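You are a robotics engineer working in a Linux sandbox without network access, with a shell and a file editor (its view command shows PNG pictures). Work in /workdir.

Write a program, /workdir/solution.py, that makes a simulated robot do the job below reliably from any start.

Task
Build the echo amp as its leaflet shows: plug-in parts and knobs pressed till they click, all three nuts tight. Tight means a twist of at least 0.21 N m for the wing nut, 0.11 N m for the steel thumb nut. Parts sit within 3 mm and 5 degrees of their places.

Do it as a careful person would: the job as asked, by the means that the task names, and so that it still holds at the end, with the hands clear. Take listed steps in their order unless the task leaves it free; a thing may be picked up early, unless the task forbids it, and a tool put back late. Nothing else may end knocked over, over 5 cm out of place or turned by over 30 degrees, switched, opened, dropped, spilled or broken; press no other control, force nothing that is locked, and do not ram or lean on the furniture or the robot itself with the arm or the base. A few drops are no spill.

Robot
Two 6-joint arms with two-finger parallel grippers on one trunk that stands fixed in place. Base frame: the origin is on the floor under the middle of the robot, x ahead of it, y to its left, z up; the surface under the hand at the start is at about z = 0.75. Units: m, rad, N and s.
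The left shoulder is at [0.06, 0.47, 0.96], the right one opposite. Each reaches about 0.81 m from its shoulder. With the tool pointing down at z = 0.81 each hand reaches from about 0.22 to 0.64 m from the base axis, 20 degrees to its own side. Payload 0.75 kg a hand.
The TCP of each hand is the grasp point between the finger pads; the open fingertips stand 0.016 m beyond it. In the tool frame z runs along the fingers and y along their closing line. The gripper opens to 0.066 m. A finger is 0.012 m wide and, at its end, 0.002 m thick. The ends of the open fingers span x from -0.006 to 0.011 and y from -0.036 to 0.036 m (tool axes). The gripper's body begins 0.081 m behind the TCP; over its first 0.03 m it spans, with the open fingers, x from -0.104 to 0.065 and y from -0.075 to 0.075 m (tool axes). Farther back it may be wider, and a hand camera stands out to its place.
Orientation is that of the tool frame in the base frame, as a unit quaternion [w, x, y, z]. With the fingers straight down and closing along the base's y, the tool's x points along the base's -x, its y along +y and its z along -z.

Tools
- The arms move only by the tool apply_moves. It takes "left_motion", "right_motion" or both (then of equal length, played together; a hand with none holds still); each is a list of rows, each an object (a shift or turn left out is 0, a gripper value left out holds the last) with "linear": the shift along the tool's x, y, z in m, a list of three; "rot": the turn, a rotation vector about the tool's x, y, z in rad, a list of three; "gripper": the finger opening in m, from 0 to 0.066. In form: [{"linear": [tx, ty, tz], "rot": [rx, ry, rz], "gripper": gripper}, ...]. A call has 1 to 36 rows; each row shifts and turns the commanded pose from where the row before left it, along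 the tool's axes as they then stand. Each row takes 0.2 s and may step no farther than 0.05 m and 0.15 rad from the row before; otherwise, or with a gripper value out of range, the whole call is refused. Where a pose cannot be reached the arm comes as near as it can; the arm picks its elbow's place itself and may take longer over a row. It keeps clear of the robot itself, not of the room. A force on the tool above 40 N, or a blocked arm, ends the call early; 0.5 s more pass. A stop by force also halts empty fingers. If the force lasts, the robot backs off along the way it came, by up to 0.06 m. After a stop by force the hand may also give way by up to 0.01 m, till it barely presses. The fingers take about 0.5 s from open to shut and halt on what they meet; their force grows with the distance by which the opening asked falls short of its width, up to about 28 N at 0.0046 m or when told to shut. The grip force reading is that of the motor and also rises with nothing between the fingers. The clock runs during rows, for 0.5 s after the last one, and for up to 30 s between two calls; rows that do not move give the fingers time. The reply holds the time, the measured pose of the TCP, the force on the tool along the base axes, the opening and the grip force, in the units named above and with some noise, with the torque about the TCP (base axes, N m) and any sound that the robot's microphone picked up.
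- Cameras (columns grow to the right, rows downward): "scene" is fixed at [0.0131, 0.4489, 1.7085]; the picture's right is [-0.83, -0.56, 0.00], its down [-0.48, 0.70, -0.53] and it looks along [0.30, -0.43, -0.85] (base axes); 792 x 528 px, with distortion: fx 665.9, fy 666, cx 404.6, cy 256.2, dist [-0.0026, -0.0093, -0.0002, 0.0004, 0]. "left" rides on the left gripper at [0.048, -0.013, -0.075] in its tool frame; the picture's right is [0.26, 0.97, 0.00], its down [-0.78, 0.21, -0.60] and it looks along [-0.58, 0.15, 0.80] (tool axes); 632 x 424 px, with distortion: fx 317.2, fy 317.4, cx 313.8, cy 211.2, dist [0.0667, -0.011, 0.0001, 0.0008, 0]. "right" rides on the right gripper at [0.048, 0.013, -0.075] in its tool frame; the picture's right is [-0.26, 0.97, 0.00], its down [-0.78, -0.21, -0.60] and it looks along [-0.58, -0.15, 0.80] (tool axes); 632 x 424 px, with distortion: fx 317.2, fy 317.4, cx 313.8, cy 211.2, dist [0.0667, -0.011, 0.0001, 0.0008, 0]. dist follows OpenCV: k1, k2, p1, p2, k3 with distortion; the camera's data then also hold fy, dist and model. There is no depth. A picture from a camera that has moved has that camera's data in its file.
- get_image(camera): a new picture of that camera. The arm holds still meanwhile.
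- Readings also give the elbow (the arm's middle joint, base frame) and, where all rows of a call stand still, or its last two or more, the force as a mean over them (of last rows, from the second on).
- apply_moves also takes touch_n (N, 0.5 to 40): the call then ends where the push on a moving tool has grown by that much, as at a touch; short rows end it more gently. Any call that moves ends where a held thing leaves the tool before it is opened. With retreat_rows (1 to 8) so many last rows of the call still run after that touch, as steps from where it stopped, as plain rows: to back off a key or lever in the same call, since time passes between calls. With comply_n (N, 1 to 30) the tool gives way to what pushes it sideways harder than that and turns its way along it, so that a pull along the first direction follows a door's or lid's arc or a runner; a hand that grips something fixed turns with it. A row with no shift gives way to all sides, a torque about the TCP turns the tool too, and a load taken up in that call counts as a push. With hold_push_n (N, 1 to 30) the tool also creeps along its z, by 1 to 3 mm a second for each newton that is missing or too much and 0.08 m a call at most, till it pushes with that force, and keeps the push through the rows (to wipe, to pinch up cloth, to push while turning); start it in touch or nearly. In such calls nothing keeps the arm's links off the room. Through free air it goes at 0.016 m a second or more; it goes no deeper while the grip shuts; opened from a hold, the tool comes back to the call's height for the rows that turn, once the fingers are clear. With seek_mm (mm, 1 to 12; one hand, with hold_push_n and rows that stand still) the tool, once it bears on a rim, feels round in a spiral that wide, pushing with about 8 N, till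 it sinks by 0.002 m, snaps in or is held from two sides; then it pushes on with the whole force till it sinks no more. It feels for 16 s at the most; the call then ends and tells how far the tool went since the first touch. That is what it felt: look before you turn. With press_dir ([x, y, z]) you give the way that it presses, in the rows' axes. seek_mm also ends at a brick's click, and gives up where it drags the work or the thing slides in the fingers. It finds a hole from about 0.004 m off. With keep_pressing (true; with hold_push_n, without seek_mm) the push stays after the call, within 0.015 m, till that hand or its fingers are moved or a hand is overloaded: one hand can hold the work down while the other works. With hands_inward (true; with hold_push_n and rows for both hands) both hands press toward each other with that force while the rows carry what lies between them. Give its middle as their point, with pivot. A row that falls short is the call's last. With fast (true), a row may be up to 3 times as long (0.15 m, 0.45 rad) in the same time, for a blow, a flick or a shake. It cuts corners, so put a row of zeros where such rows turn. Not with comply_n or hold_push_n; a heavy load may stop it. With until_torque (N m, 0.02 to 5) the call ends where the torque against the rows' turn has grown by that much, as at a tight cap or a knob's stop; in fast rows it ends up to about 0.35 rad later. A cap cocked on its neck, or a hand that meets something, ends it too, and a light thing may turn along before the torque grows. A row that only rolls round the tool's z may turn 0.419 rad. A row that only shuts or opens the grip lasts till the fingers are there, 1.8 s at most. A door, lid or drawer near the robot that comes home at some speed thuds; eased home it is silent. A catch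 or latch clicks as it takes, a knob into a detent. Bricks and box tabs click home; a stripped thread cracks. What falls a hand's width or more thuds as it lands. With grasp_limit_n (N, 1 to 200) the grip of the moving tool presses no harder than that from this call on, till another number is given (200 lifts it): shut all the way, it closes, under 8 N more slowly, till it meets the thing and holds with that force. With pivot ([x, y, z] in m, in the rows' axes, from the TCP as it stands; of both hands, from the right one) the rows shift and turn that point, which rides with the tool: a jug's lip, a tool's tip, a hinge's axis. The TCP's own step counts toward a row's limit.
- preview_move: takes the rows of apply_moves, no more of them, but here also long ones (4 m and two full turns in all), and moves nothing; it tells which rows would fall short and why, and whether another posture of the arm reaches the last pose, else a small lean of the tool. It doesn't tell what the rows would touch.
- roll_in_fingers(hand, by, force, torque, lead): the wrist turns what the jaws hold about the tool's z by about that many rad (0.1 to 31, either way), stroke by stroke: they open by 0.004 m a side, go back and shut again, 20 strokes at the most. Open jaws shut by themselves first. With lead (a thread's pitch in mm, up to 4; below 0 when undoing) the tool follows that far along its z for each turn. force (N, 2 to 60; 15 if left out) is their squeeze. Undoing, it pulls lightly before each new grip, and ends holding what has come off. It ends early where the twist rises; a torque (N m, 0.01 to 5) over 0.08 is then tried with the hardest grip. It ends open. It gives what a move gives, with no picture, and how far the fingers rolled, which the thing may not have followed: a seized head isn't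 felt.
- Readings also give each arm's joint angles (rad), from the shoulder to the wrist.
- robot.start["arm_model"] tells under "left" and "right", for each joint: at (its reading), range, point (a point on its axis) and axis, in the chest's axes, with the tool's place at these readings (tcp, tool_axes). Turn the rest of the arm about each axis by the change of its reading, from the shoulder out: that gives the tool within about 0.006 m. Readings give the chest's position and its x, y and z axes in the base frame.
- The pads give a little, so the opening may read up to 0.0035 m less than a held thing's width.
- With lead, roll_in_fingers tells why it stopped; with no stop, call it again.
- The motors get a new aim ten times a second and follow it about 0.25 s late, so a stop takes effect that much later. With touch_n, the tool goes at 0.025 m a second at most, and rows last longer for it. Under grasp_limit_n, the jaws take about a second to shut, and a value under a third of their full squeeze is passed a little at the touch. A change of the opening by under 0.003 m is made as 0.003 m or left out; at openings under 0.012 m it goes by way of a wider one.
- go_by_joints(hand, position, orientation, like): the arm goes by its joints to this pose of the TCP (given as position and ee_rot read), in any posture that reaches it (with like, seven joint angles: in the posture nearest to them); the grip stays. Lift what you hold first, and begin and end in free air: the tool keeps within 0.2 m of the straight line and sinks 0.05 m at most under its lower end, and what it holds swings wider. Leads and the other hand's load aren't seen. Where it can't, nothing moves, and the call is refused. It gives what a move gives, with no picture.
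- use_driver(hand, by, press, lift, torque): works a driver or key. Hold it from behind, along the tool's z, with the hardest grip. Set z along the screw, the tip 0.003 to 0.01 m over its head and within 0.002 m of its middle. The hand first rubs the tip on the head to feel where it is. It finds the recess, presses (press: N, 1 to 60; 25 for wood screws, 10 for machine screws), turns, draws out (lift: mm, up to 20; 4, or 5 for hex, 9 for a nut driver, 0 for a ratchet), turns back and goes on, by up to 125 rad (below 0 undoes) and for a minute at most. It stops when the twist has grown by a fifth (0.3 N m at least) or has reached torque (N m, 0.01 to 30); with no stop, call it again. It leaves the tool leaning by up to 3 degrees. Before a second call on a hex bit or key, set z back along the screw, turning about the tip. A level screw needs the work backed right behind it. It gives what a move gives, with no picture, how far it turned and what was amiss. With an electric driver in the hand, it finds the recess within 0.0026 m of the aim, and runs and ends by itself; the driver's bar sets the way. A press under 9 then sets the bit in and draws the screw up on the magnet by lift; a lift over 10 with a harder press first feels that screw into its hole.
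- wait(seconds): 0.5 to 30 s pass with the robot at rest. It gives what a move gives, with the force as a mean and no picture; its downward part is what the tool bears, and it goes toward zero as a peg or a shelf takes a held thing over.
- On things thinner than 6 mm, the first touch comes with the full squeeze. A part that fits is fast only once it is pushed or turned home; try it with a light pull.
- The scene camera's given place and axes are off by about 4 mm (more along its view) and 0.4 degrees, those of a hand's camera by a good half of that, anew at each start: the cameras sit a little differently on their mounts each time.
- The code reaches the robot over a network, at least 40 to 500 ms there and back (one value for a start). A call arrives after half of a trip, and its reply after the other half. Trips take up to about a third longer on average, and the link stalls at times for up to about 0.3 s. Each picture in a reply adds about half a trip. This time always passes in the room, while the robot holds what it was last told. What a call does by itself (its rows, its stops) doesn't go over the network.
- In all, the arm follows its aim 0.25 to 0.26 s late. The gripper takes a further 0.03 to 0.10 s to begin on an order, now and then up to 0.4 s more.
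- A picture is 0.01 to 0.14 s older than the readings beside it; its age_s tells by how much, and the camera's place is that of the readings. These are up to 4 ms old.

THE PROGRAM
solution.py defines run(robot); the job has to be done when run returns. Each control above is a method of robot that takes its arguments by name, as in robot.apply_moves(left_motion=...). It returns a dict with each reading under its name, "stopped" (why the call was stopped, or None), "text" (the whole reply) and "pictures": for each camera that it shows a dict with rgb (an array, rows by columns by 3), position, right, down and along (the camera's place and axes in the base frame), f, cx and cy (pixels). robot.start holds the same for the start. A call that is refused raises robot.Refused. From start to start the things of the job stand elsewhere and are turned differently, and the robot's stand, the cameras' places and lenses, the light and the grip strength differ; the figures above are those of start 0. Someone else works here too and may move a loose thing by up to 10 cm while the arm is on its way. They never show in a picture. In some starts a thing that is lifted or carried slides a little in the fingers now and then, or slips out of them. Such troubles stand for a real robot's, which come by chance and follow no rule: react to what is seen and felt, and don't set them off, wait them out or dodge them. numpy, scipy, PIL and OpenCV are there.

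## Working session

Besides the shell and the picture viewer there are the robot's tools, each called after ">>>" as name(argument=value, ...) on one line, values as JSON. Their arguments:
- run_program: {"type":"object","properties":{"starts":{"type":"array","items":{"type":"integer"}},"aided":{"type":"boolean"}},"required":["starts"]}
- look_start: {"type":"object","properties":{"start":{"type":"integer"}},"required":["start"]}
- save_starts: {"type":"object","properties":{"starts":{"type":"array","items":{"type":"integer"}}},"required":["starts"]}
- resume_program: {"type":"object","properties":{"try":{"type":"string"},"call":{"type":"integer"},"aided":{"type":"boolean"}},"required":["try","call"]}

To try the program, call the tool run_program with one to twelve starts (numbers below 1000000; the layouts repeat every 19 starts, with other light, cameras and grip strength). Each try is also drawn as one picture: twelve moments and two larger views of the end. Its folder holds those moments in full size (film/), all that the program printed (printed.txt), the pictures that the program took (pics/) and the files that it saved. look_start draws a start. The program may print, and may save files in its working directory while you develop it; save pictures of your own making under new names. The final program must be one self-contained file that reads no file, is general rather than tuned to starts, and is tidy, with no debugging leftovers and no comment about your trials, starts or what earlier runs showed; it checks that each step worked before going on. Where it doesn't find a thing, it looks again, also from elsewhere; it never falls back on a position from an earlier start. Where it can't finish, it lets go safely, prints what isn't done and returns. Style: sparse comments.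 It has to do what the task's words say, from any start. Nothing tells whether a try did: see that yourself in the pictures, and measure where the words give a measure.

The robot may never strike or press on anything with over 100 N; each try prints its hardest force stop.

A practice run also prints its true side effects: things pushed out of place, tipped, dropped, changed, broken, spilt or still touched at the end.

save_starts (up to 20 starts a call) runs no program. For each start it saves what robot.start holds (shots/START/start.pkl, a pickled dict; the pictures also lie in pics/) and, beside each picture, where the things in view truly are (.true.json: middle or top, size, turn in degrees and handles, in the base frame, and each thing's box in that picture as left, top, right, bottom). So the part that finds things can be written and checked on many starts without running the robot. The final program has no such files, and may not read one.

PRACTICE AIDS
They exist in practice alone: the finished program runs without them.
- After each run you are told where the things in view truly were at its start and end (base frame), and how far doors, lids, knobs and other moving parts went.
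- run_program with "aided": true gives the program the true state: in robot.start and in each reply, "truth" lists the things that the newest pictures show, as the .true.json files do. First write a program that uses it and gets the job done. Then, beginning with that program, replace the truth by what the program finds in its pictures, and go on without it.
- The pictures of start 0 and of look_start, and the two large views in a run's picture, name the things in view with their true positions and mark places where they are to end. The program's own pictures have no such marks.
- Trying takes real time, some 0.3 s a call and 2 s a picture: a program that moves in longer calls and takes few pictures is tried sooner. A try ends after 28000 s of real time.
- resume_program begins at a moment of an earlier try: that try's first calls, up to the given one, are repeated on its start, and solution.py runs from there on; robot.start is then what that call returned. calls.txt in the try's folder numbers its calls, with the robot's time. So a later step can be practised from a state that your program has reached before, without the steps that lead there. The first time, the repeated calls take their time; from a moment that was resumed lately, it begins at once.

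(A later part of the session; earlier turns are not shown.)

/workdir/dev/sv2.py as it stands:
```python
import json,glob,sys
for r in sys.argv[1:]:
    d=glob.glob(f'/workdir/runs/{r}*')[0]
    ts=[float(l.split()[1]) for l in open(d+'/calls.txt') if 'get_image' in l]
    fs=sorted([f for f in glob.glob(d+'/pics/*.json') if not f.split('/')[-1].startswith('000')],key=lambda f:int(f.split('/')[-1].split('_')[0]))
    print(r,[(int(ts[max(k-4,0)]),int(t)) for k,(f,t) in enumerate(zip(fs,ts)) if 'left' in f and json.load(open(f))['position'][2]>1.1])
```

>>> run_program(starts=[346,560,356,357,358,359,360,361,362,363,364,365])

```text
start 346: the program ran to its end; ended at 2086 s after 1602 calls; force stops 0; side effects: none; picture: runs/086_start346/film.png
truly, at the start (base frame, m): amplifier chassis middle [0.442, -0.03, 0.786], turned -88.0 degrees; ring transformer middle [0.339, 0.163, 0.763], turned -15.0 degrees; clamp disc middle [0.31, 0.284, 0.754], turned 98.0 degrees; main board middle [0.524, -0.254, 0.764], turned -86.0 degrees; tone board middle [0.591, -0.452, 0.772], turned 98.0 degrees; amplifier hood middle [0.459, 0.225, 0.795], turned -91.0 degrees; wing nut middle [0.584, 0.219, 0.757], turned 106.0 degrees; capacitor middle [0.323, -0.131, 0.758], turned 48.0 degrees; capacitor middle [0.598, -0.287, 0.758], turned 45.0 degrees; heat sink middle [0.437, -0.39, 0.757], turned -167.0 degrees; relay middle [0.329, -0.222, 0.758], turned 87.0 degrees; blue player module middle [0.388, -0.224, 0.769], turned -92.0 degrees; red radio module middle [0.386, -0.269, 0.769], turned -92.0 degrees; flat fuse middle [0.32, -0.36, 0.753], turned -77.0 degrees; steel thumb nut middle [0.541, -0.111, 0.755], turned -130.0 degrees; steel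 thumb nut middle [0.549, -0.488, 0.755], turned 160.0 degrees
truly, at the end (base frame, m): amplifier chassis middle [0.329, -0.001, 0.786], turned -90.0 degrees; amplifier hood middle [0.329, -0.002, 0.802], turned -90.0 degrees; steel thumb nut middle [0.312, 0.087, 0.816], turned 26.0 degrees; steel thumb nut middle [0.313, -0.089, 0.816], turned 1.0 degrees; amplifier knob middle [0.283, 0.017, 0.821], turned -20.0 degrees; amplifier knob middle [0.283, -0.059, 0.821], turned 138.0 degrees; amplifier knob middle [0.283, -0.021, 0.821], turned -77.0 degrees; amplifier knob middle [0.282, 0.055, 0.821], turned 21.0 degrees; short white lead middle [0.313, -0.585, 0.752]; short white lead middle [0.395, -0.585, 0.752]; short white lead middle [0.477, -0.585, 0.752]; narrow white plug middle [0.334, -0.671, 0.753], turned 93.0 degrees; wide white plug middle [0.292, -0.671, 0.754], turned -90.0 degrees; wide white plug middle [0.374, -0.671, 0.754], turned -90.0 degrees; narrow white plug middle [0.416, -0.671, 0.753], turned 93.0 degrees; module holder middle [0.384, -0.267, 0.754], turned -92.0 degrees
The amp is built.

start 560: the program ran to its end; ended at 2439 s after 1817 calls; force stops 0; side effects: none; picture: runs/086_start560/film.png
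truly, at the start (base frame, m): amplifier chassis middle [0.478, 0.045, 0.786], turned -87.0 degrees; ring transformer middle [0.336, 0.19, 0.763], turned -171.0 degrees; clamp disc middle [0.312, 0.301, 0.754], turned -58.0 degrees; main board middle [0.532, -0.214, 0.764], turned -89.0 degrees; tone board middle [0.432, -0.158, 0.783], turned 87.0 degrees; amplifier hood middle [0.478, 0.319, 0.795], turned -86.0 degrees; wing nut middle [0.361, 0.079, 0.757], turned 25.0 degrees; capacitor middle [0.278, -0.278, 0.758], turned 40.0 degrees; capacitor middle [0.383, -0.327, 0.758], turned -173.0 degrees; heat sink middle [0.472, -0.312, 0.757], turned -172.0 degrees; relay middle [0.641, -0.319, 0.758], turned -98.0 degrees; blue player module middle [0.367, -0.081, 0.769], turned -89.0 degrees; red radio module middle [0.368, -0.126, 0.769], turned -89.0 degrees; flat fuse middle [0.315, -0.218, 0.753], turned 115.0 degrees; steel thumb nut middle [0.477, -0.229, 0.755], turned 175.0 degrees; steel thumb nut middle [0.463, -0.145, 0.755], turned 84.0 degrees
truly, at the end (base frame, m): amplifier chassis middle [0.327, 0.065, 0.786], turned -85.0 degrees; amplifier hood middle [0.327, 0.065, 0.802], turned -85.0 degrees; steel thumb nut middle [0.318, -0.024, 0.816], turned 18.0 degrees; steel thumb nut middle [0.304, 0.151, 0.816], turned 20.0 degrees; amplifier knob middle [0.276, 0.118, 0.821], turned 111.0 degrees; amplifier knob middle [0.282, 0.042, 0.821], turned 119.0 degrees; amplifier knob middle [0.285, 0.005, 0.821], turned -171.0 degrees; amplifier knob middle [0.279, 0.08, 0.821], turned -34.0 degrees; short white lead middle [0.313, -0.535, 0.752]; short white lead middle [0.395, -0.535, 0.752]; narrow white plug middle [0.334, -0.621, 0.753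], turned 93.0 degrees; wide white plug middle [0.374, -0.621, 0.754], turned -90.0 degrees; short white lead middle [0.477, -0.535, 0.752]; narrow white plug middle [0.416, -0.621, 0.753], turned 93.0 degrees; wide white plug middle [0.456, -0.621, 0.754], turned -90.0 degrees; short black lead middle [0.559, -0.534, 0.752]
The amp is built.

start 356: the program ran to its end; ended at 2451 s after 1592 calls; force stops 0; side effects: none; picture: runs/086_start356/film.png
truly, at the start (base frame, m): amplifier chassis middle [0.418, 0.112, 0.786], turned 174.0 degrees; ring transformer middle [0.398, 0.256, 0.763], turned 147.0 degrees; clamp disc middle [0.379, 0.436, 0.754], turned -127.0 degrees; main board middle [0.573, -0.077, 0.764], turned -85.0 degrees; tone board middle [0.578, -0.334, 0.772], turned 173.0 degrees; amplifier hood middle [0.53, 0.376, 0.795], turned -93.0 degrees; wing nut middle [0.327, 0.318, 0.757], turned 43.0 degrees; capacitor middle [0.495, -0.197, 0.758], turned -7.0 degrees; capacitor middle [0.334, -0.04, 0.758], turned -130.0 degrees; heat sink middle [0.583, -0.2, 0.757], turned 21.0 degrees; relay middle [0.561, 0.103, 0.758], turned -9.0 degrees; blue player module middle [0.418, -0.043, 0.769], turned -87.0 degrees; red radio module middle [0.42, -0.088, 0.769], turned -87.0 degrees; steel thumb nut middle [0.557, 0.05, 0.755], turned 179.0 degrees; steel thumb nut middle [0.443, -0.338, 0.755], turned 119.0 degrees; amplifier knob middle [0.398, 0.541, 0.758], turned 1.0 degrees
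truly, at the end (base frame, m): amplifier chassis middle [0.403, 0.118, 0.786], turned 177.0 degrees; amplifier hood middle [0.403, 0.118, 0.802], turned 177.0 degrees; steel thumb nut middle [0.316, 0.139, 0.816], turned 11.0 degrees; steel thumb nut middle [0.492, 0.129, 0.816], turned -134.0 degrees; amplifier knob middle [0.424, 0.163, 0.821], turned 43.0 degrees; amplifier knob middle [0.348, 0.167, 0.821], turned -156.0 degrees; amplifier knob middle [0.386, 0.165, 0.821], turned 2.0 degrees; amplifier knob middle [0.462, 0.161, 0.821], turned -16.0 degrees; wide white plug middle [0.342, -0.521, 0.754], turned -90.0 degrees; short white lead middle [0.363, -0.435, 0.752]; narrow white plug middle [0.384, -0.521, 0.753], turned 93.0 degrees; wide white plug middle [0.424, -0.521, 0.754], turned -90.0 degrees; short white lead middle [0.445, -0.435, 0.752]; narrow white plug middle [0.466, -0.521, 0.753], turned 93.0 degrees; wide white plug middle [0.506, -0.521, 0.754], turned -90.0 degrees; short white lead middle [0.527, -0.435, 0.752]
The amp is built.

start 357: the program ran to its end; ended at 2130 s after 1582 calls; force stops 1, the hardest at 40 N; side effects: none; picture: runs/086_start357/film.png
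truly, at the start (base frame, m): amplifier chassis middle [0.424, -0.052, 0.786], turned 87.0 degrees; ring transformer middle [0.334, 0.144, 0.763], turned 13.0 degrees; clamp disc middle [0.297, -0.076, 0.754], turned -146.0 degrees; main board middle [0.504, -0.266, 0.764], turned -92.0 degrees; tone board middle [0.366, -0.479, 0.772], turned 90.0 degrees; amplifier hood middle [0.46, 0.178, 0.795], turned -86.0 degrees; wing nut middle [0.432, 0.346, 0.757], turned 133.0 degrees; capacitor middle [0.518, -0.44, 0.758], turned -159.0 degrees; capacitor middle [0.391, -0.204, 0.758], turned -141.0 degrees; heat sink middle [0.314, -0.541, 0.757], turned 81.0 degrees; relay middle [0.593, -0.434, 0.758], turned 101.0 degrees; blue player module middle [0.362, -0.264, 0.769], turned -104.0 degrees; red radio module middle [0.352, -0.308, 0.769], turned -104.0 degrees; flat fuse middle [0.474, -0.403, 0.753], turned -59.0 degrees; steel thumb nut middle [0.442, -0.455, 0.755], turned -155.0 degrees; steel thumb nut middle [0.278, -0.387, 0.755], turned 114.0 degrees
truly, at the end (base frame, m): amplifier chassis middle [0.335, -0.041, 0.786], turned 89.0 degrees; amplifier hood middle [0.335, -0.041, 0.802], turned 89.0 degrees; steel thumb nut middle [0.35, -0.129, 0.816], turned 47.0 degrees; steel thumb nut middle [0.353, 0.047, 0.816], turned 102.0 degrees; amplifier knob middle [0.382, -0.023, 0.821], turned -3.0 degrees; amplifier knob middle [0.382, 0.015, 0.821], turned 32.0 degrees; amplifier knob middle [0.381, -0.099, 0.821], turned 34.0 degrees; amplifier knob middle [0.381, -0.061, 0.821], turned 28.0 degrees; short white lead middle [0.313, -0.635, 0.752]; short white lead middle [0.395, -0.635, 0.752]; module holder middle [0.35, -0.309, 0.754],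 turned -104.0 degrees; narrow board rest middle [0.433, -0.298, 0.755], turned -90.0 degrees; short white lead middle [0.477, -0.635, 0.752]; narrow white plug middle [0.334, -0.721, 0.753], turned 93.0 degrees; wide white plug middle [0.374, -0.722, 0.754], turned -90.0 degrees; narrow white plug middle [0.416, -0.721, 0.753], turned 93.0 degrees
The amp is built.

start 358: the program ran to its end; ended at 2251 s after 1638 calls; force stops 0; side effects: none; picture: runs/086_start358/film.png
truly, at the start (base frame, m): amplifier chassis middle [0.439, -0.087, 0.786], turned 91.0 degrees; ring transformer middle [0.313, -0.043, 0.763], turned -111.0 degrees; clamp disc middle [0.317, 0.175, 0.754], turned -107.0 degrees; main board middle [0.516, -0.28, 0.764], turned -80.0 degrees; tone board middle [0.349, -0.402, 0.777], turned -89.0 degrees; amplifier hood middle [0.465, 0.14, 0.795], turned -86.0 degrees; wing nut middle [0.623, 0.191, 0.757], turned -170.0 degrees; capacitor middle [0.278, -0.155, 0.758], turned -47.0 degrees; capacitor middle [0.285, -0.36, 0.758], turned -61.0 degrees; heat sink middle [0.422, -0.425, 0.757], turned 12.0 degrees; relay middle [0.56, -0.393, 0.758], turned 52.0 degrees; blue player module middle [0.363, -0.257, 0.769], turned -102.0 degrees; red radio module middle [0.353, -0.301, 0.769], turned -102.0 degrees; flat fuse middle [0.608, -0.304, 0.753], turned 13.0 degrees; steel thumb nut middle [0.363, -0.57, 0.755], turned -10.0 degrees; steel thumb nut middle [0.512, -0.515, 0.755], turned -55.0 degrees
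truly, at the end (base frame, m): amplifier chassis middle [0.323, -0.096, 0.786], turned 86.0 degrees; amplifier hood middle [0.324, -0.097, 0.802], turned 86.0 degrees; steel thumb nut middle [0.333, -0.185, 0.816], turned 171.0 degrees; steel thumb nut middle [0.345, -0.01, 0.816], turned 140.0 degrees; amplifier knob middle [0.367, -0.118, 0.821], turned 8.0 degrees; amplifier knob middle [0.37, -0.08, 0.821], turned 148.0 degrees; amplifier knob middle [0.365, -0.156, 0.821], turned 9.0 degrees; amplifier knob middle [0.373, -0.042, 0.821], turned -22.0 degrees; short white lead middle [0.313, -0.635, 0.752]; short white lead middle [0.395, -0.635, 0.752]; module holder middle [0.349, -0.304, 0.754], turned -102.0 degrees; narrow board rest middle [0.433, -0.298, 0.755], turned -90.0 degrees; short white lead middle [0.477, -0.635, 0.752]; narrow white plug middle [0.334, -0.721, 0.753], turned 93.0 degrees; wide white plug middle [0.374, -0.722, 0.754], turned -90.0 degrees; narrow white plug middle [0.416, -0.721, 0.753], turned 93.0 degrees
The amp is built.

start 359: the program ran to its end; ended at 1359 s after 665 calls; force stops 0; side effects: am disc on the floor; picture: runs/086_start359/film.png
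truly, at the start (base frame, m): amplifier chassis middle [0.454, -0.015, 0.786], turned -101.0 degrees; ring transformer middle [0.31, 0.021, 0.763], turned 6.0 degrees; clamp disc middle [0.469, 0.393, 0.754], turned 159.0 degrees; main board middle [0.497, -0.221, 0.764], turned -103.0 degrees; tone board middle [0.363, -0.296, 0.772], turned 171.0 degrees; amplifier hood middle [0.461, 0.237, 0.795], turned -86.0 degrees; wing nut middle [0.632, 0.268, 0.757], turned 142.0 degrees; capacitor middle [0.425, -0.478, 0.758], turned -10.0 degrees; capacitor middle [0.616, -0.305, 0.758], turned -45.0 degrees; heat sink middle [0.347, -0.4, 0.757], turned 133.0 degrees; relay middle [0.569, -0.284, 0.758], turned 109.0 degrees; blue player module middle [0.312, -0.104, 0.769], turned -108.0 degrees; red radio module middle [0.299, -0.146, 0.769], turned -108.0 degrees; flat fuse middle [0.342, -0.516, 0.753], turned 71.0 degrees; steel thumb nut middle [0.596, -0.357, 0.755], turned -53.0 degrees; steel thumb nut middle [0.533, -0.363, 0.755], turned -48.0 degrees
truly, at the end (base frame, m): amplifier chassis middle [0.349, 0.04, 0.786], turned -99.0 degrees; ring transformer middle [0.389, 0.097, 0.77], turned 114.0 degrees; main board middle [0.497, -0.221, 0.764], turned -103.0 degrees; tone board middle [0.363, -0.296, 0.772], turned 171.0 degrees; amplifier hood middle [0.457, 0.272, 0.795], turned -29.0 degrees; wing nut middle [0.632, 0.268, 0.757], turned 142.0 degrees; capacitor middle [0.425, -0.478, 0.758], turned -10.0 degrees; capacitor middle [0.616, -0.305, 0.758], turned -45.0 degrees; heat sink middle [0.347, -0.4, 0.757], turned 133.0 degrees; relay middle [0.569, -0.284, 0.758], turned 109.0 degrees; blue player module middle [0.312, -0.104,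 0.769], turned -108.0 degrees; red radio module middle [0.299, -0.146, 0.769], turned -108.0 degrees; flat fuse middle [0.342, -0.516, 0.753], turned 71.0 degrees; steel thumb nut middle [0.596, -0.357, 0.755], turned -53.0 degrees; steel thumb nut middle [0.533, -0.363, 0.755], turned -48.0 degrees; amplifier knob middle [0.592, 0.327, 0.758], turned 162.0 degrees
Setback: stopped in row 12 (left hand): the held thing left the tool; the commanded pose is now the measured one.
Setback: no clamp disc is in sight.
Setback: no way to bring the hood to its place.
Setback: no clamp disc is in sight.
Setback: no clamp disc is in sight.
Setback: no way to bring the hood to its place.
Setback: no clamp disc is in sight.
Setback: no clamp disc is in sight.
Not done: clamp disc, wing nut, tone board, main board, fuse, relay, capacitor, capacitor, heat sink, blue module, red module, hood, thumb nut, thumb nut, knob, knob, knob, knob.

start 360: the program ran to its end; ended at 2983 s after 1788 calls; force stops 0; side effects: none; picture: runs/086_start360/film.png
truly, at the start (base frame, m): amplifier chassis middle [0.451, 0.135, 0.786], turned -104.0 degrees; ring transformer middle [0.399, 0.53, 0.763], turned 4.0 degrees; clamp disc middle [0.311, 0.122, 0.754], turned -167.0 degrees; main board middle [0.513, -0.078, 0.764], turned -90.0 degrees; tone board middle [0.322, -0.024, 0.772], turned 92.0 degrees; amplifier hood middle [0.473, 0.377, 0.795], turned -90.0 degrees; wing nut middle [0.309, 0.371, 0.757], turned 116.0 degrees; capacitor middle [0.379, -0.348, 0.758], turned -107.0 degrees; capacitor middle [0.442, -0.207, 0.758], turned -147.0 degrees; heat sink middle [0.322, -0.214, 0.757], turned -76.0 degrees; relay middle [0.519, -0.239, 0.758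], turned -68.0 degrees; blue player module middle [0.376, -0.044, 0.769], turned -95.0 degrees; red radio module middle [0.372, -0.089, 0.769], turned -95.0 degrees; flat fuse middle [0.466, -0.136, 0.753], turned -116.0 degrees; steel thumb nut middle [0.649, -0.211, 0.755], turned -175.0 degrees; steel thumb nut middle [0.583, -0.166, 0.755], turned -27.0 degrees
truly, at the end (base frame, m): amplifier chassis middle [0.333, 0.114, 0.786], turned -95.0 degrees; amplifier hood middle [0.333, 0.113, 0.802], turned -95.0 degrees; steel thumb nut middle [0.309, 0.027, 0.816], turned 108.0 degrees; steel thumb nut middle [0.326, 0.203, 0.816], turned -65.0 degrees; amplifier knob middle [0.293, 0.175, 0.821], turned -98.0 degrees; amplifier knob middle [0.283, 0.061, 0.821], turned -66.0 degrees; amplifier knob middle [0.29, 0.137, 0.821], turned -143.0 degrees; amplifier knob middle [0.286, 0.099, 0.821], turned -64.0 degrees; narrow white plug middle [0.334, -0.521, 0.753], turned 93.0 degrees; wide white plug middle [0.292, -0.521, 0.754], turned -90.0 degrees; short white lead middle [0.313, -0.435, 0.752]; wide white plug middle [0.374, -0.521, 0.754], turned -90.0 degrees; short white lead middle [0.395, -0.435, 0.752]; narrow white plug middle [0.416, -0.521, 0.753], turned 93.0 degrees; wide white plug middle [0.456, -0.521, 0.754], turned -90.0 degrees; green handset middle [0.508, -0.632, 0.831], turned -90.0 degrees
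The amp is built.

start 361: the program ran to its end; ended at 2421 s after 1816 calls; force stops 0; side effects: none; picture: runs/086_start361/film.png
truly, at the start (base frame, m): amplifier chassis middle [0.466, -0.03, 0.786], turned -88.0 degrees; ring transformer middle [0.346, 0.15, 0.763], turned -51.0 degrees; clamp disc middle [0.307, -0.032, 0.754], turned -39.0 degrees; main board middle [0.513, -0.228, 0.764], turned -90.0 degrees; tone board middle [0.512, -0.314, 0.772], turned 0.0 degrees; amplifier hood middle [0.488, 0.214, 0.795], turned 89.0 degrees; wing nut middle [0.394, 0.392, 0.757], turned -120.0 degrees; capacitor middle [0.454, -0.504, 0.758], turned 93.0 degrees; capacitor middle [0.373, -0.202, 0.758], turned 28.0 degrees; heat sink middle [0.578, -0.266, 0.757], turned -21.0 degrees; relay middle [0.313, -0.348, 0.758], turned 6.0 degrees; blue player module middle [0.311, -0.207, 0.769], turned -108.0 degrees; red radio module middle [0.297, -0.25, 0.769], turned -108.0 degrees; flat fuse middle [0.597, -0.384, 0.753], turned 28.0 degrees; steel thumb nut middle [0.325, -0.513, 0.755], turned -107.0 degrees; steel thumb nut middle [0.387, -0.346, 0.755], turned -18.0 degrees
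truly, at the end (base frame, m): amplifier chassis middle [0.327, -0.004, 0.786], turned -90.0 degrees; amplifier hood middle [0.327, -0.004, 0.802], turned -90.0 degrees; steel thumb nut middle [0.312, -0.092, 0.816], turned 97.0 degrees; steel thumb nut middle [0.311, 0.084, 0.816], turned 180.0 degrees; amplifier knob middle [0.281, 0.015, 0.821], turned -25.0 degrees; amplifier knob middle [0.282, -0.061, 0.821], turned 172.0 degrees; amplifier knob middle [0.281, 0.053, 0.821], turned -101.0 degrees; amplifier knob middle [0.282, -0.023, 0.821], turned -70.0 degrees; short white lead middle [0.313, -0.585, 0.752]; short white lead middle [0.395, -0.585, 0.752]; short white lead middle [0.477, -0.585, 0.752]; narrow white plug middle [0.334, -0.671, 0.753], turned 93.0 degrees; wide white plug middle [0.292, -0.672, 0.754], turned -90.0 degrees; wide white plug middle [0.374, -0.672, 0.754], turned -90.0 degrees; narrow white plug middle [0.416, -0.671, 0.753], turned 93.0 degrees; module holder middle [0.295, -0.253, 0.754], turned -109.0 degrees
Setback: the knob is not where it was.
The amp is built.

start 362: the program ran to its end; ended at 2580 s after 1614 calls; force stops 2, the hardest at 40 N; side effects: none; picture: runs/086_start362/film.png
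truly, at the start (base frame, m): amplifier chassis middle [0.47, 0.07, 0.786], turned -94.0 degrees; ring transformer middle [0.318, 0.172, 0.763], turned 83.0 degrees; clamp disc middle [0.32, 0.277, 0.754], turned 170.0 degrees; main board middle [0.489, -0.134, 0.764], turned -92.0 degrees; tone board middle [0.402, -0.305, 0.772], turned -1.0 degrees; amplifier hood middle [0.47, 0.344, 0.795], turned -95.0 degrees; wing nut middle [0.282, 0.361, 0.757], turned 53.0 degrees; capacitor middle [0.503, -0.407, 0.758], turned -17.0 degrees; capacitor middle [0.415, -0.365, 0.758], turned 134.0 degrees; heat sink middle [0.313, -0.241, 0.757], turned 54.0 degrees; relay middle [0.59, -0.277, 0.758], turned 67.0 degrees; blue player module middle [0.367, -0.086, 0.769], turned -91.0 degrees; red radio module middle [0.366, -0.131, 0.769], turned -91.0 degrees; flat fuse middle [0.62, -0.206, 0.753], turned 120.0 degrees; steel thumb nut middle [0.284, -0.419, 0.755], turned 71.0 degrees; steel thumb nut middle [0.318, 0.031, 0.755], turned 78.0 degrees
truly, at the end (base frame, m): amplifier chassis middle [0.318, 0.066, 0.786], turned -87.0 degrees; amplifier hood middle [0.319, 0.066, 0.802], turned -87.0 degrees; steel thumb nut middle [0.306, -0.022, 0.816], turned -89.0 degrees; steel thumb nut middle [0.298, 0.153, 0.816], turned -54.0 degrees; amplifier knob middle [0.271, 0.084, 0.821], turned -175.0 degrees; amplifier knob middle [0.269, 0.122, 0.821], turned 52.0 degrees; amplifier knob middle [0.275, 0.008, 0.821], turned 64.0 degrees; amplifier knob middle [0.273, 0.046, 0.821], turned -6.0 degrees; short white lead middle [0.313, -0.485, 0.752]; short white lead middle [0.395, -0.485, 0.752]; narrow white plug middle [0.334, -0.571, 0.753], turned 93.0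 degrees; wide white plug middle [0.374, -0.572, 0.754], turned -90.0 degrees; wide white plug middle [0.292, -0.572, 0.754], turned -90.0 degrees; narrow white plug middle [0.416, -0.571, 0.753], turned 93.0 degrees; short white lead middle [0.477, -0.485, 0.752]; wide white plug middle [0.456, -0.572, 0.754], turned -90.0 degrees
The amp is built.

start 363: the program ran to its end; ended at 2075 s after 1613 calls; force stops 0; side effects: none; picture: runs/086_start363/film.png
truly, at the start (base frame, m): amplifier chassis middle [0.477, 0.076, 0.786], turned -91.0 degrees; ring transformer middle [0.308, 0.159, 0.763], turned 76.0 degrees; clamp disc middle [0.375, 0.258, 0.754], turned -113.0 degrees; main board middle [0.491, -0.127, 0.764], turned -86.0 degrees; tone board middle [0.326, -0.288, 0.772], turned 88.0 degrees; amplifier hood middle [0.446, 0.42, 0.795], turned 94.0 degrees; wing nut middle [0.465, 0.25, 0.757], turned 121.0 degrees; capacitor middle [0.558, -0.266, 0.758], turned -174.0 degrees; capacitor middle [0.285, -0.352, 0.758], turned 50.0 degrees; heat sink middle [0.432, -0.284, 0.757], turned -163.0 degrees; relay middle [0.544, -0.333, 0.758], turned 80.0 degrees; blue player module middle [0.295, -0.086, 0.769], turned -86.0 degrees; red radio module middle [0.299, -0.131, 0.769], turned -86.0 degrees; flat fuse middle [0.311, 0.031, 0.753], turned -166.0 degrees; steel thumb nut middle [0.35, -0.403, 0.755], turned -132.0 degrees; steel thumb nut middle [0.662, -0.366, 0.755], turned 173.0 degrees
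truly, at the end (base frame, m): amplifier chassis middle [0.321, 0.059, 0.786], turned -91.0 degrees; amplifier hood middle [0.321, 0.059, 0.802], turned -91.0 degrees; steel thumb nut middle [0.304, -0.029, 0.816], turned 83.0 degrees; steel thumb nut middle [0.306, 0.147, 0.816], turned 176.0 degrees; amplifier knob middle [0.274, 0.003, 0.821], turned 81.0 degrees; amplifier knob middle [0.274, 0.041, 0.821], turned -140.0 degrees; amplifier knob middle [0.275, 0.117, 0.821], turned -72.0 degrees; amplifier knob middle [0.275, 0.079, 0.821], turned -62.0 degrees; short white lead middle [0.313, -0.485, 0.752]; short white lead middle [0.395, -0.485, 0.752]; narrow white plug middle [0.334, -0.571, 0.753], turned 93.0 degrees; wide white plug middle [0.292, -0.572, 0.754], turned -90.0 degrees; wide white plug middle [0.374, -0.572, 0.754], turned -90.0 degrees; narrow white plug middle [0.416, -0.571, 0.753], turned 93.0 degrees; short white lead middle [0.477, -0.485, 0.752]; wide white plug middle [0.456, -0.572, 0.754], turned -90.0 degrees
The amp is built.

start 364: the program ran to its end; ended at 2351 s after 1545 calls; force stops 0; side effects: none; picture: runs/086_start364/film.png
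truly, at the start (base frame, m): amplifier chassis middle [0.527, 0.0, 0.786], turned -90.0 degrees; ring transformer middle [0.377, 0.013, 0.763], turned -146.0 degrees; clamp disc middle [0.354, 0.256, 0.754], turned 36.0 degrees; main board middle [0.563, -0.178, 0.764], turned -90.0 degrees; tone board middle [0.418, -0.391, 0.772], turned 99.0 degrees; amplifier hood middle [0.524, 0.23, 0.795], turned -90.0 degrees; wing nut middle [0.44, 0.427, 0.757], turned -153.0 degrees; capacitor middle [0.388, -0.098, 0.758], turned -142.0 degrees; capacitor middle [0.475, -0.279, 0.758], turned -126.0 degrees; heat sink middle [0.509, -0.35, 0.757], turned 110.0 degrees; relay middle [0.572, -0.277, 0.758], turned 102.0 degrees; blue player module middle [0.395, -0.185, 0.769], turned -107.0 degrees; red radio module middle [0.382, -0.228, 0.769], turned -107.0 degrees; flat fuse middle [0.681, -0.227, 0.753], turned 171.0 degrees; steel thumb nut middle [0.638, -0.433, 0.755], turned 168.0 degrees; steel thumb nut middle [0.637, -0.254, 0.755], turned 65.0 degrees
truly, at the end (base frame, m): amplifier chassis middle [0.357, 0.03, 0.786], turned -84.0 degrees; amplifier hood middle [0.357, 0.03, 0.802], turned -84.0 degrees; steel thumb nut middle [0.35, -0.059, 0.816], turned 115.0 degrees; steel thumb nut middle [0.332, 0.116, 0.816], turned 13.0 degrees; amplifier knob middle [0.313, 0.007, 0.821], turned -149.0 degrees; amplifier knob middle [0.305, 0.082, 0.821], turned 81.0 degrees; amplifier knob middle [0.309, 0.045, 0.821], turned 97.0 degrees; amplifier knob middle [0.317, -0.031, 0.821], turned -175.0 degrees; short white lead middle [0.363, -0.535, 0.752]; short white lead middle [0.445, -0.535, 0.752]; wide white plug middle [0.342, -0.622, 0.754], turned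 -90.0 degrees; narrow white plug middle [0.384, -0.621, 0.753], turned 93.0 degrees; wide white plug middle [0.424, -0.622, 0.754], turned -90.0 degrees; narrow white plug middle [0.466, -0.621, 0.753], turned 93.0 degrees; short white lead middle [0.527, -0.535, 0.752]; wide white plug middle [0.506, -0.622, 0.754], turned -90.0 degrees
The amp is built.

start 365: the program ran to its end; ended at 2560 s after 1646 calls; force stops 0; side effects: none; picture: runs/086_start365/film.png
truly, at the start (base frame, m): amplifier chassis middle [0.442, -0.03, 0.786], turned -88.0 degrees; ring transformer middle [0.339, 0.163, 0.763], turned -15.0 degrees; clamp disc middle [0.31, 0.284, 0.754], turned 98.0 degrees; main board middle [0.524, -0.254, 0.764], turned -86.0 degrees; tone board middle [0.591, -0.452, 0.772], turned 98.0 degrees; amplifier hood middle [0.459, 0.225, 0.795], turned -91.0 degrees; wing nut middle [0.584, 0.219, 0.757], turned 106.0 degrees; capacitor middle [0.323, -0.131, 0.758], turned 48.0 degrees; capacitor middle [0.598, -0.287, 0.758], turned 45.0 degrees; heat sink middle [0.437, -0.39, 0.757], turned -167.0 degrees; relay middle [0.329, -0.222, 0.758], turned 87.0 degrees; blue player module middle [0.388, -0.224, 0.769], turned -92.0 degrees; red radio module middle [0.386, -0.269, 0.769], turned -92.0 degrees; flat fuse middle [0.32, -0.36, 0.753], turned -77.0 degrees; steel thumb nut middle [0.541, -0.111, 0.755], turned -130.0 degrees; amplifier knob middle [0.397, 0.389, 0.758], turned -52.0 degrees
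truly, at the end (base frame, m): amplifier chassis middle [0.328, 0.011, 0.786], turned -85.0 degrees; amplifier hood middle [0.328, 0.01, 0.802], turned -85.0 degrees; steel thumb nut middle [0.305, 0.097, 0.816], turned -154.0 degrees; steel thumb nut middle [0.32, -0.078, 0.816], turned 4.0 degrees; amplifier knob middle [0.281, 0.026, 0.821], turned -36.0 degrees; amplifier knob middle [0.287, -0.05, 0.821], turned -143.0 degrees; amplifier knob middle [0.284, -0.012, 0.821], turned -87.0 degrees; amplifier knob middle [0.278, 0.063, 0.821], turned 12.0 degrees; short white lead middle [0.313, -0.585, 0.752]; short white lead middle [0.395, -0.585, 0.752]; short white lead middle [0.477, -0.585, 0.752]; narrow white plug middle [0.334, -0.671, 0.753], turned 93.0 degrees; wide white plug middle [0.292, -0.671, 0.754], turned -90.0 degrees; wide white plug middle [0.374, -0.671, 0.754], turned -90.0 degrees; narrow white plug middle [0.416, -0.671, 0.753], turned 93.0 degrees; module holder middle [0.385, -0.268, 0.754], turned -92.0 degrees
Setback: the heat sink is not where it was.
The amp is built.
```

```bash
cd /workdir/dev; cat inner.py; python3 inner.py 086; python3 sv2.py 086_start359; grep -n "" ../runs/086_start359/calls.txt | awk -F: '{print $2}' | sed -n '1p;$p'
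```

```text
import cv2,glob,numpy as np,sys,json
t=[]
for d in sorted(glob.glob(f'/workdir/runs/{sys.argv[1]}_*')):
    fs=sorted(glob.glob(d+'/pics/*.png'),key=lambda f:int(f.split('/')[-1].split('_')[0]))
    for f in fs[::-1]:
        j=json.load(open(f[:-3]+'json'))
        if j['position'][2]>0.93: continue
        i=cv2.imread(f);h=cv2.cvtColor(i,cv2.COLOR_BGR2HSV)
        g=(h[...,0]>50)&(h[...,0]<85)&(h[...,1]>110)&(h[...,2]>35);r=((h[...,0]<6)|(h[...,0]>174))&(h[...,1]>150)&(h[...,2]>50)
        if g[:260].sum()>3500 and r.sum()>500:
            y,x=np.nonzero(g[:260]);cx=int(np.clip(np.median(x),160,472))
            i=i[:250,cx-160:cx+160].copy();cv2.putText(i,d[-3:],(3,14),0,.5,(0,255,255),2);t.append(i);break
t+=[0*t[0]]*(-len(t)%4)
cv2.imwrite('/tmp/b.png',np.vstack([np.hstack(t[i:i+4]) for i in range(0,len(t),4)]))
086_start359 [(5, 5), (357, 404), (487, 541), (627, 682), (769, 823), (906, 961), (1048, 1101), (1186, 1232)]
1 3.0 s apply_moves
665 1359.1 s apply_moves
```

View /tmp/b.png

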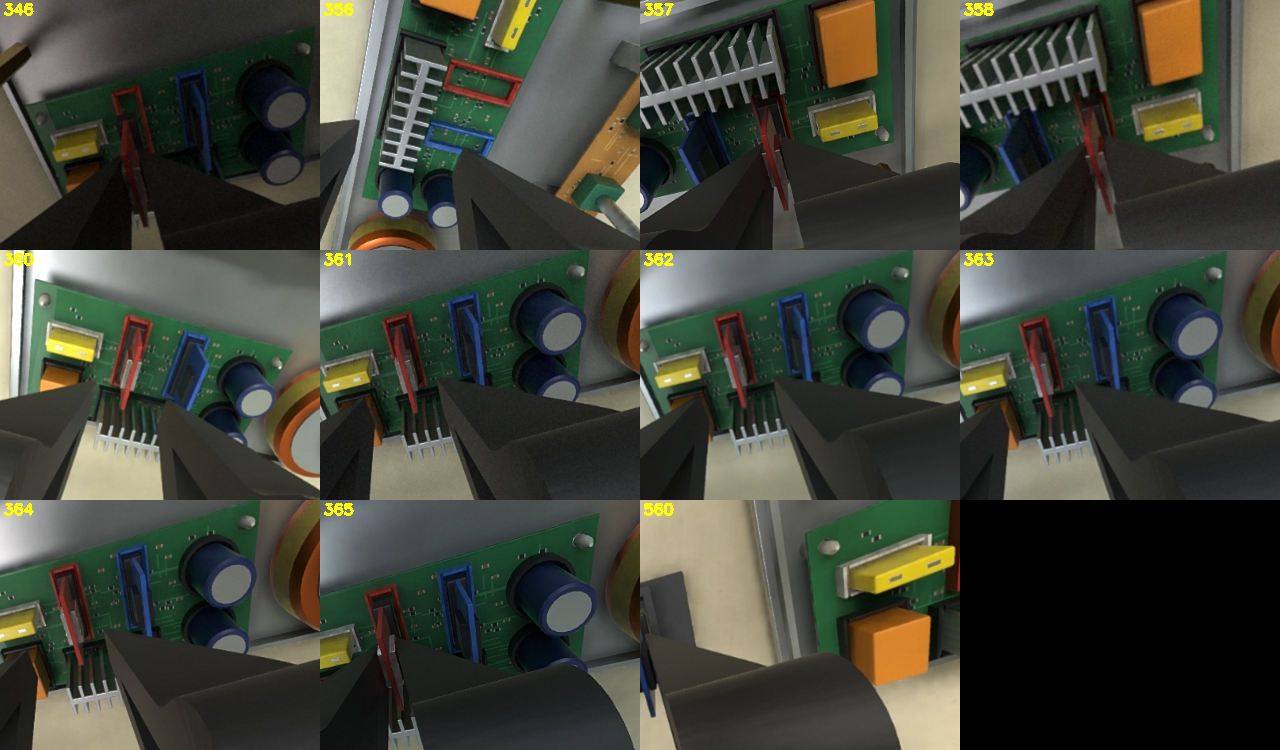

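View /workdir/runs/086_start359/film.png

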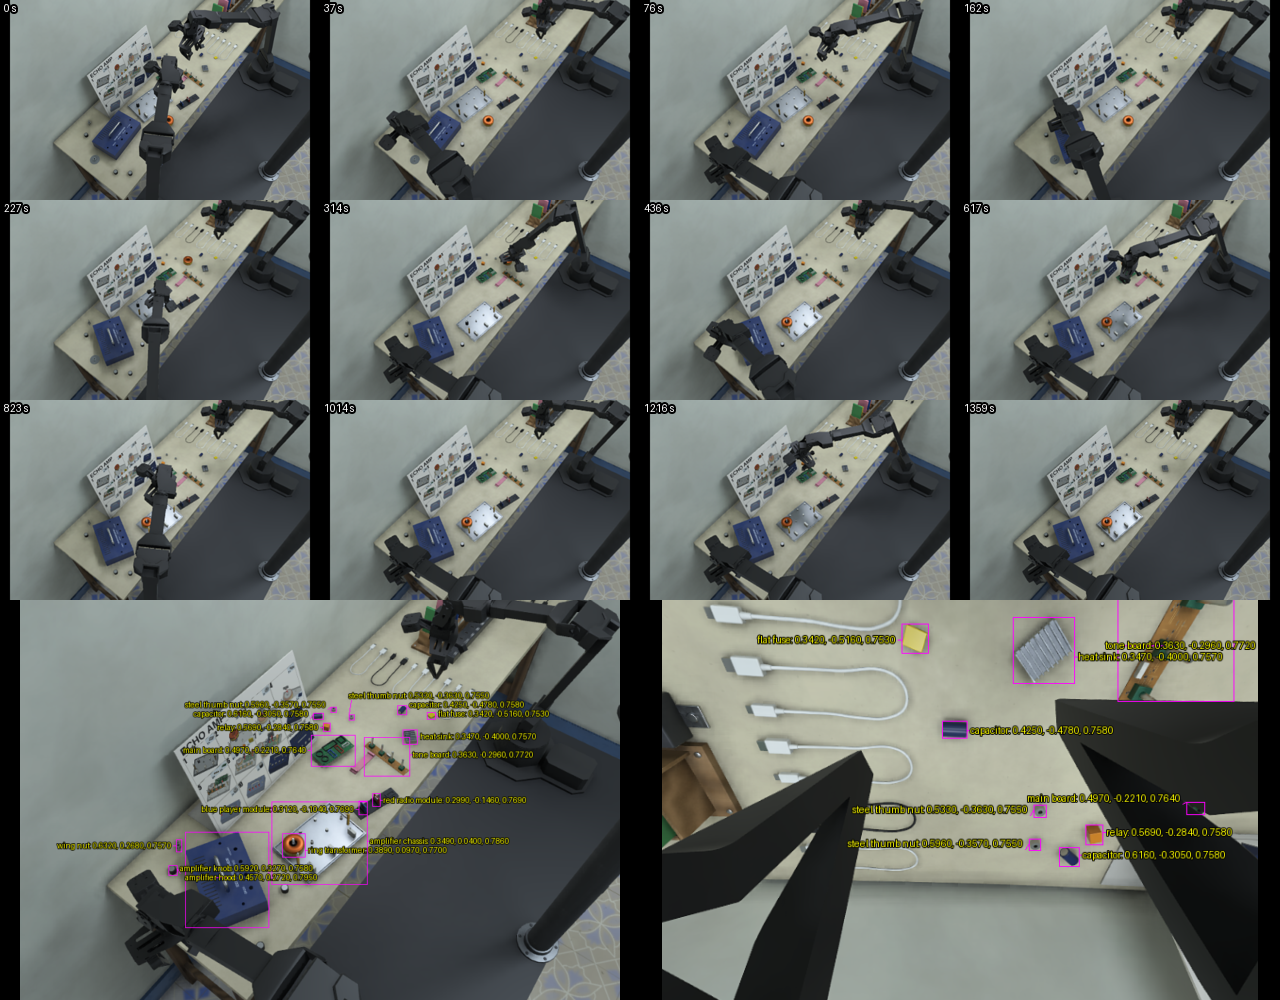

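```bash
cd /workdir; cmp solution.py runs/086_start365/solution.py && echo same; grep -n -i "stop\|force" runs/086_start357/calls.txt runs/086_start362/calls.txt runs/086_start359/calls.txt | head; grep -n "Overloaded" solution.py; grep -n "^import\|^from" solution.py; grep -c "#" solution.py; grep -n -i "trial\|debug\|start [0-9]\|open(" solution.py
```

```text
same
31:class Overloaded(Stopped):
1059:            raise (Overloaded if "force" in reply["stopped"] else Stopped)(reply["stopped"])
1956:        except Overloaded:
2:import itertools
3:from collections import namedtuple
4:from contextlib import suppress
5:from functools import lru_cache
6:from operator import itemgetter
8:import cv2
9:import numpy as np
10:from scipy.linalg import block_diag
11:from scipy.optimize import minimize
12:from scipy.spatial import ConvexHull
13:from scipy.spatial.transform import Rotation
18
```

View /workdir/runs/086_start362/film.png

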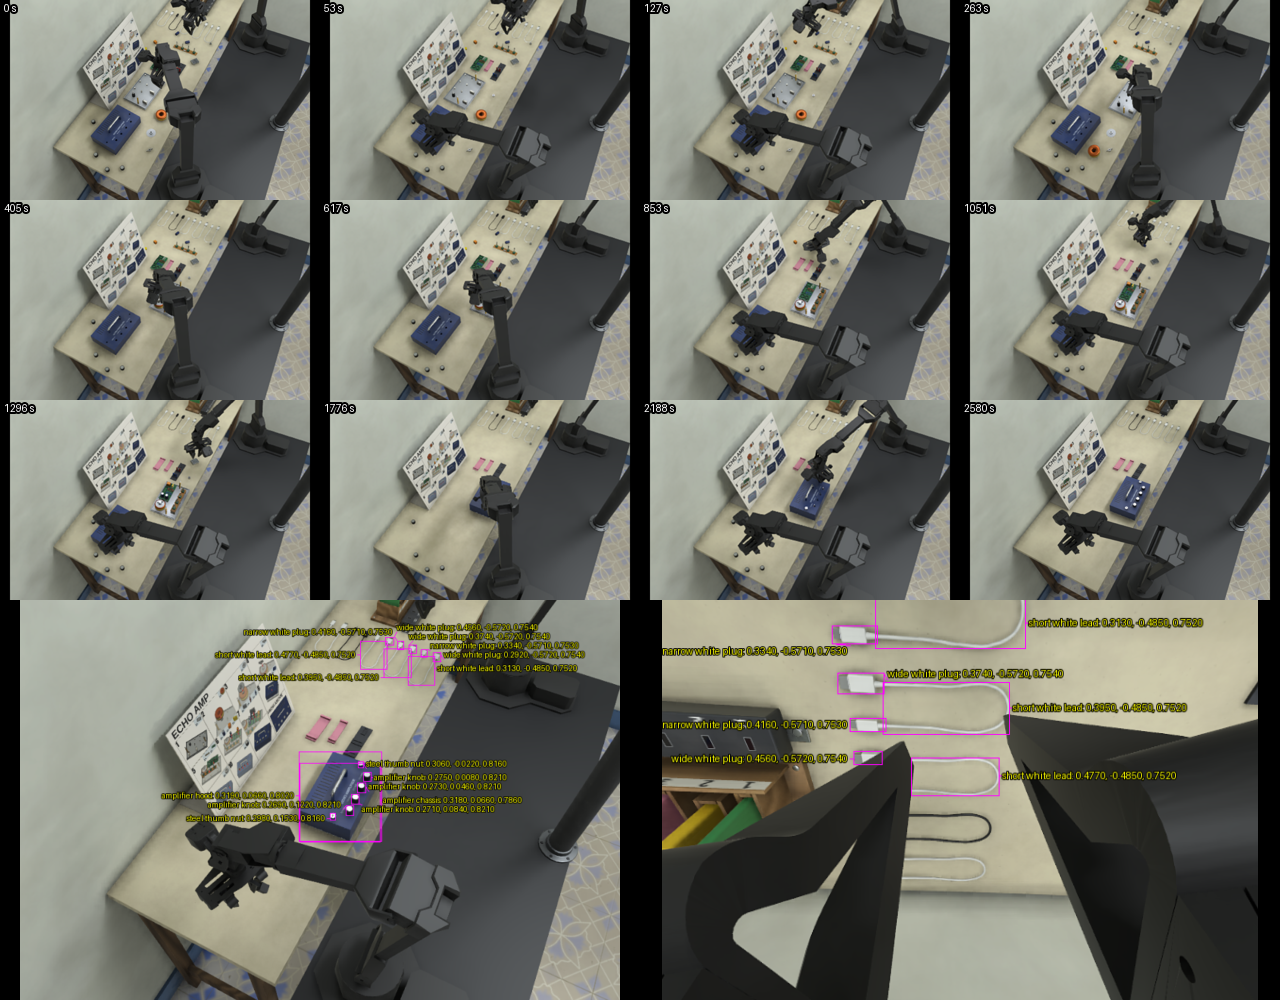

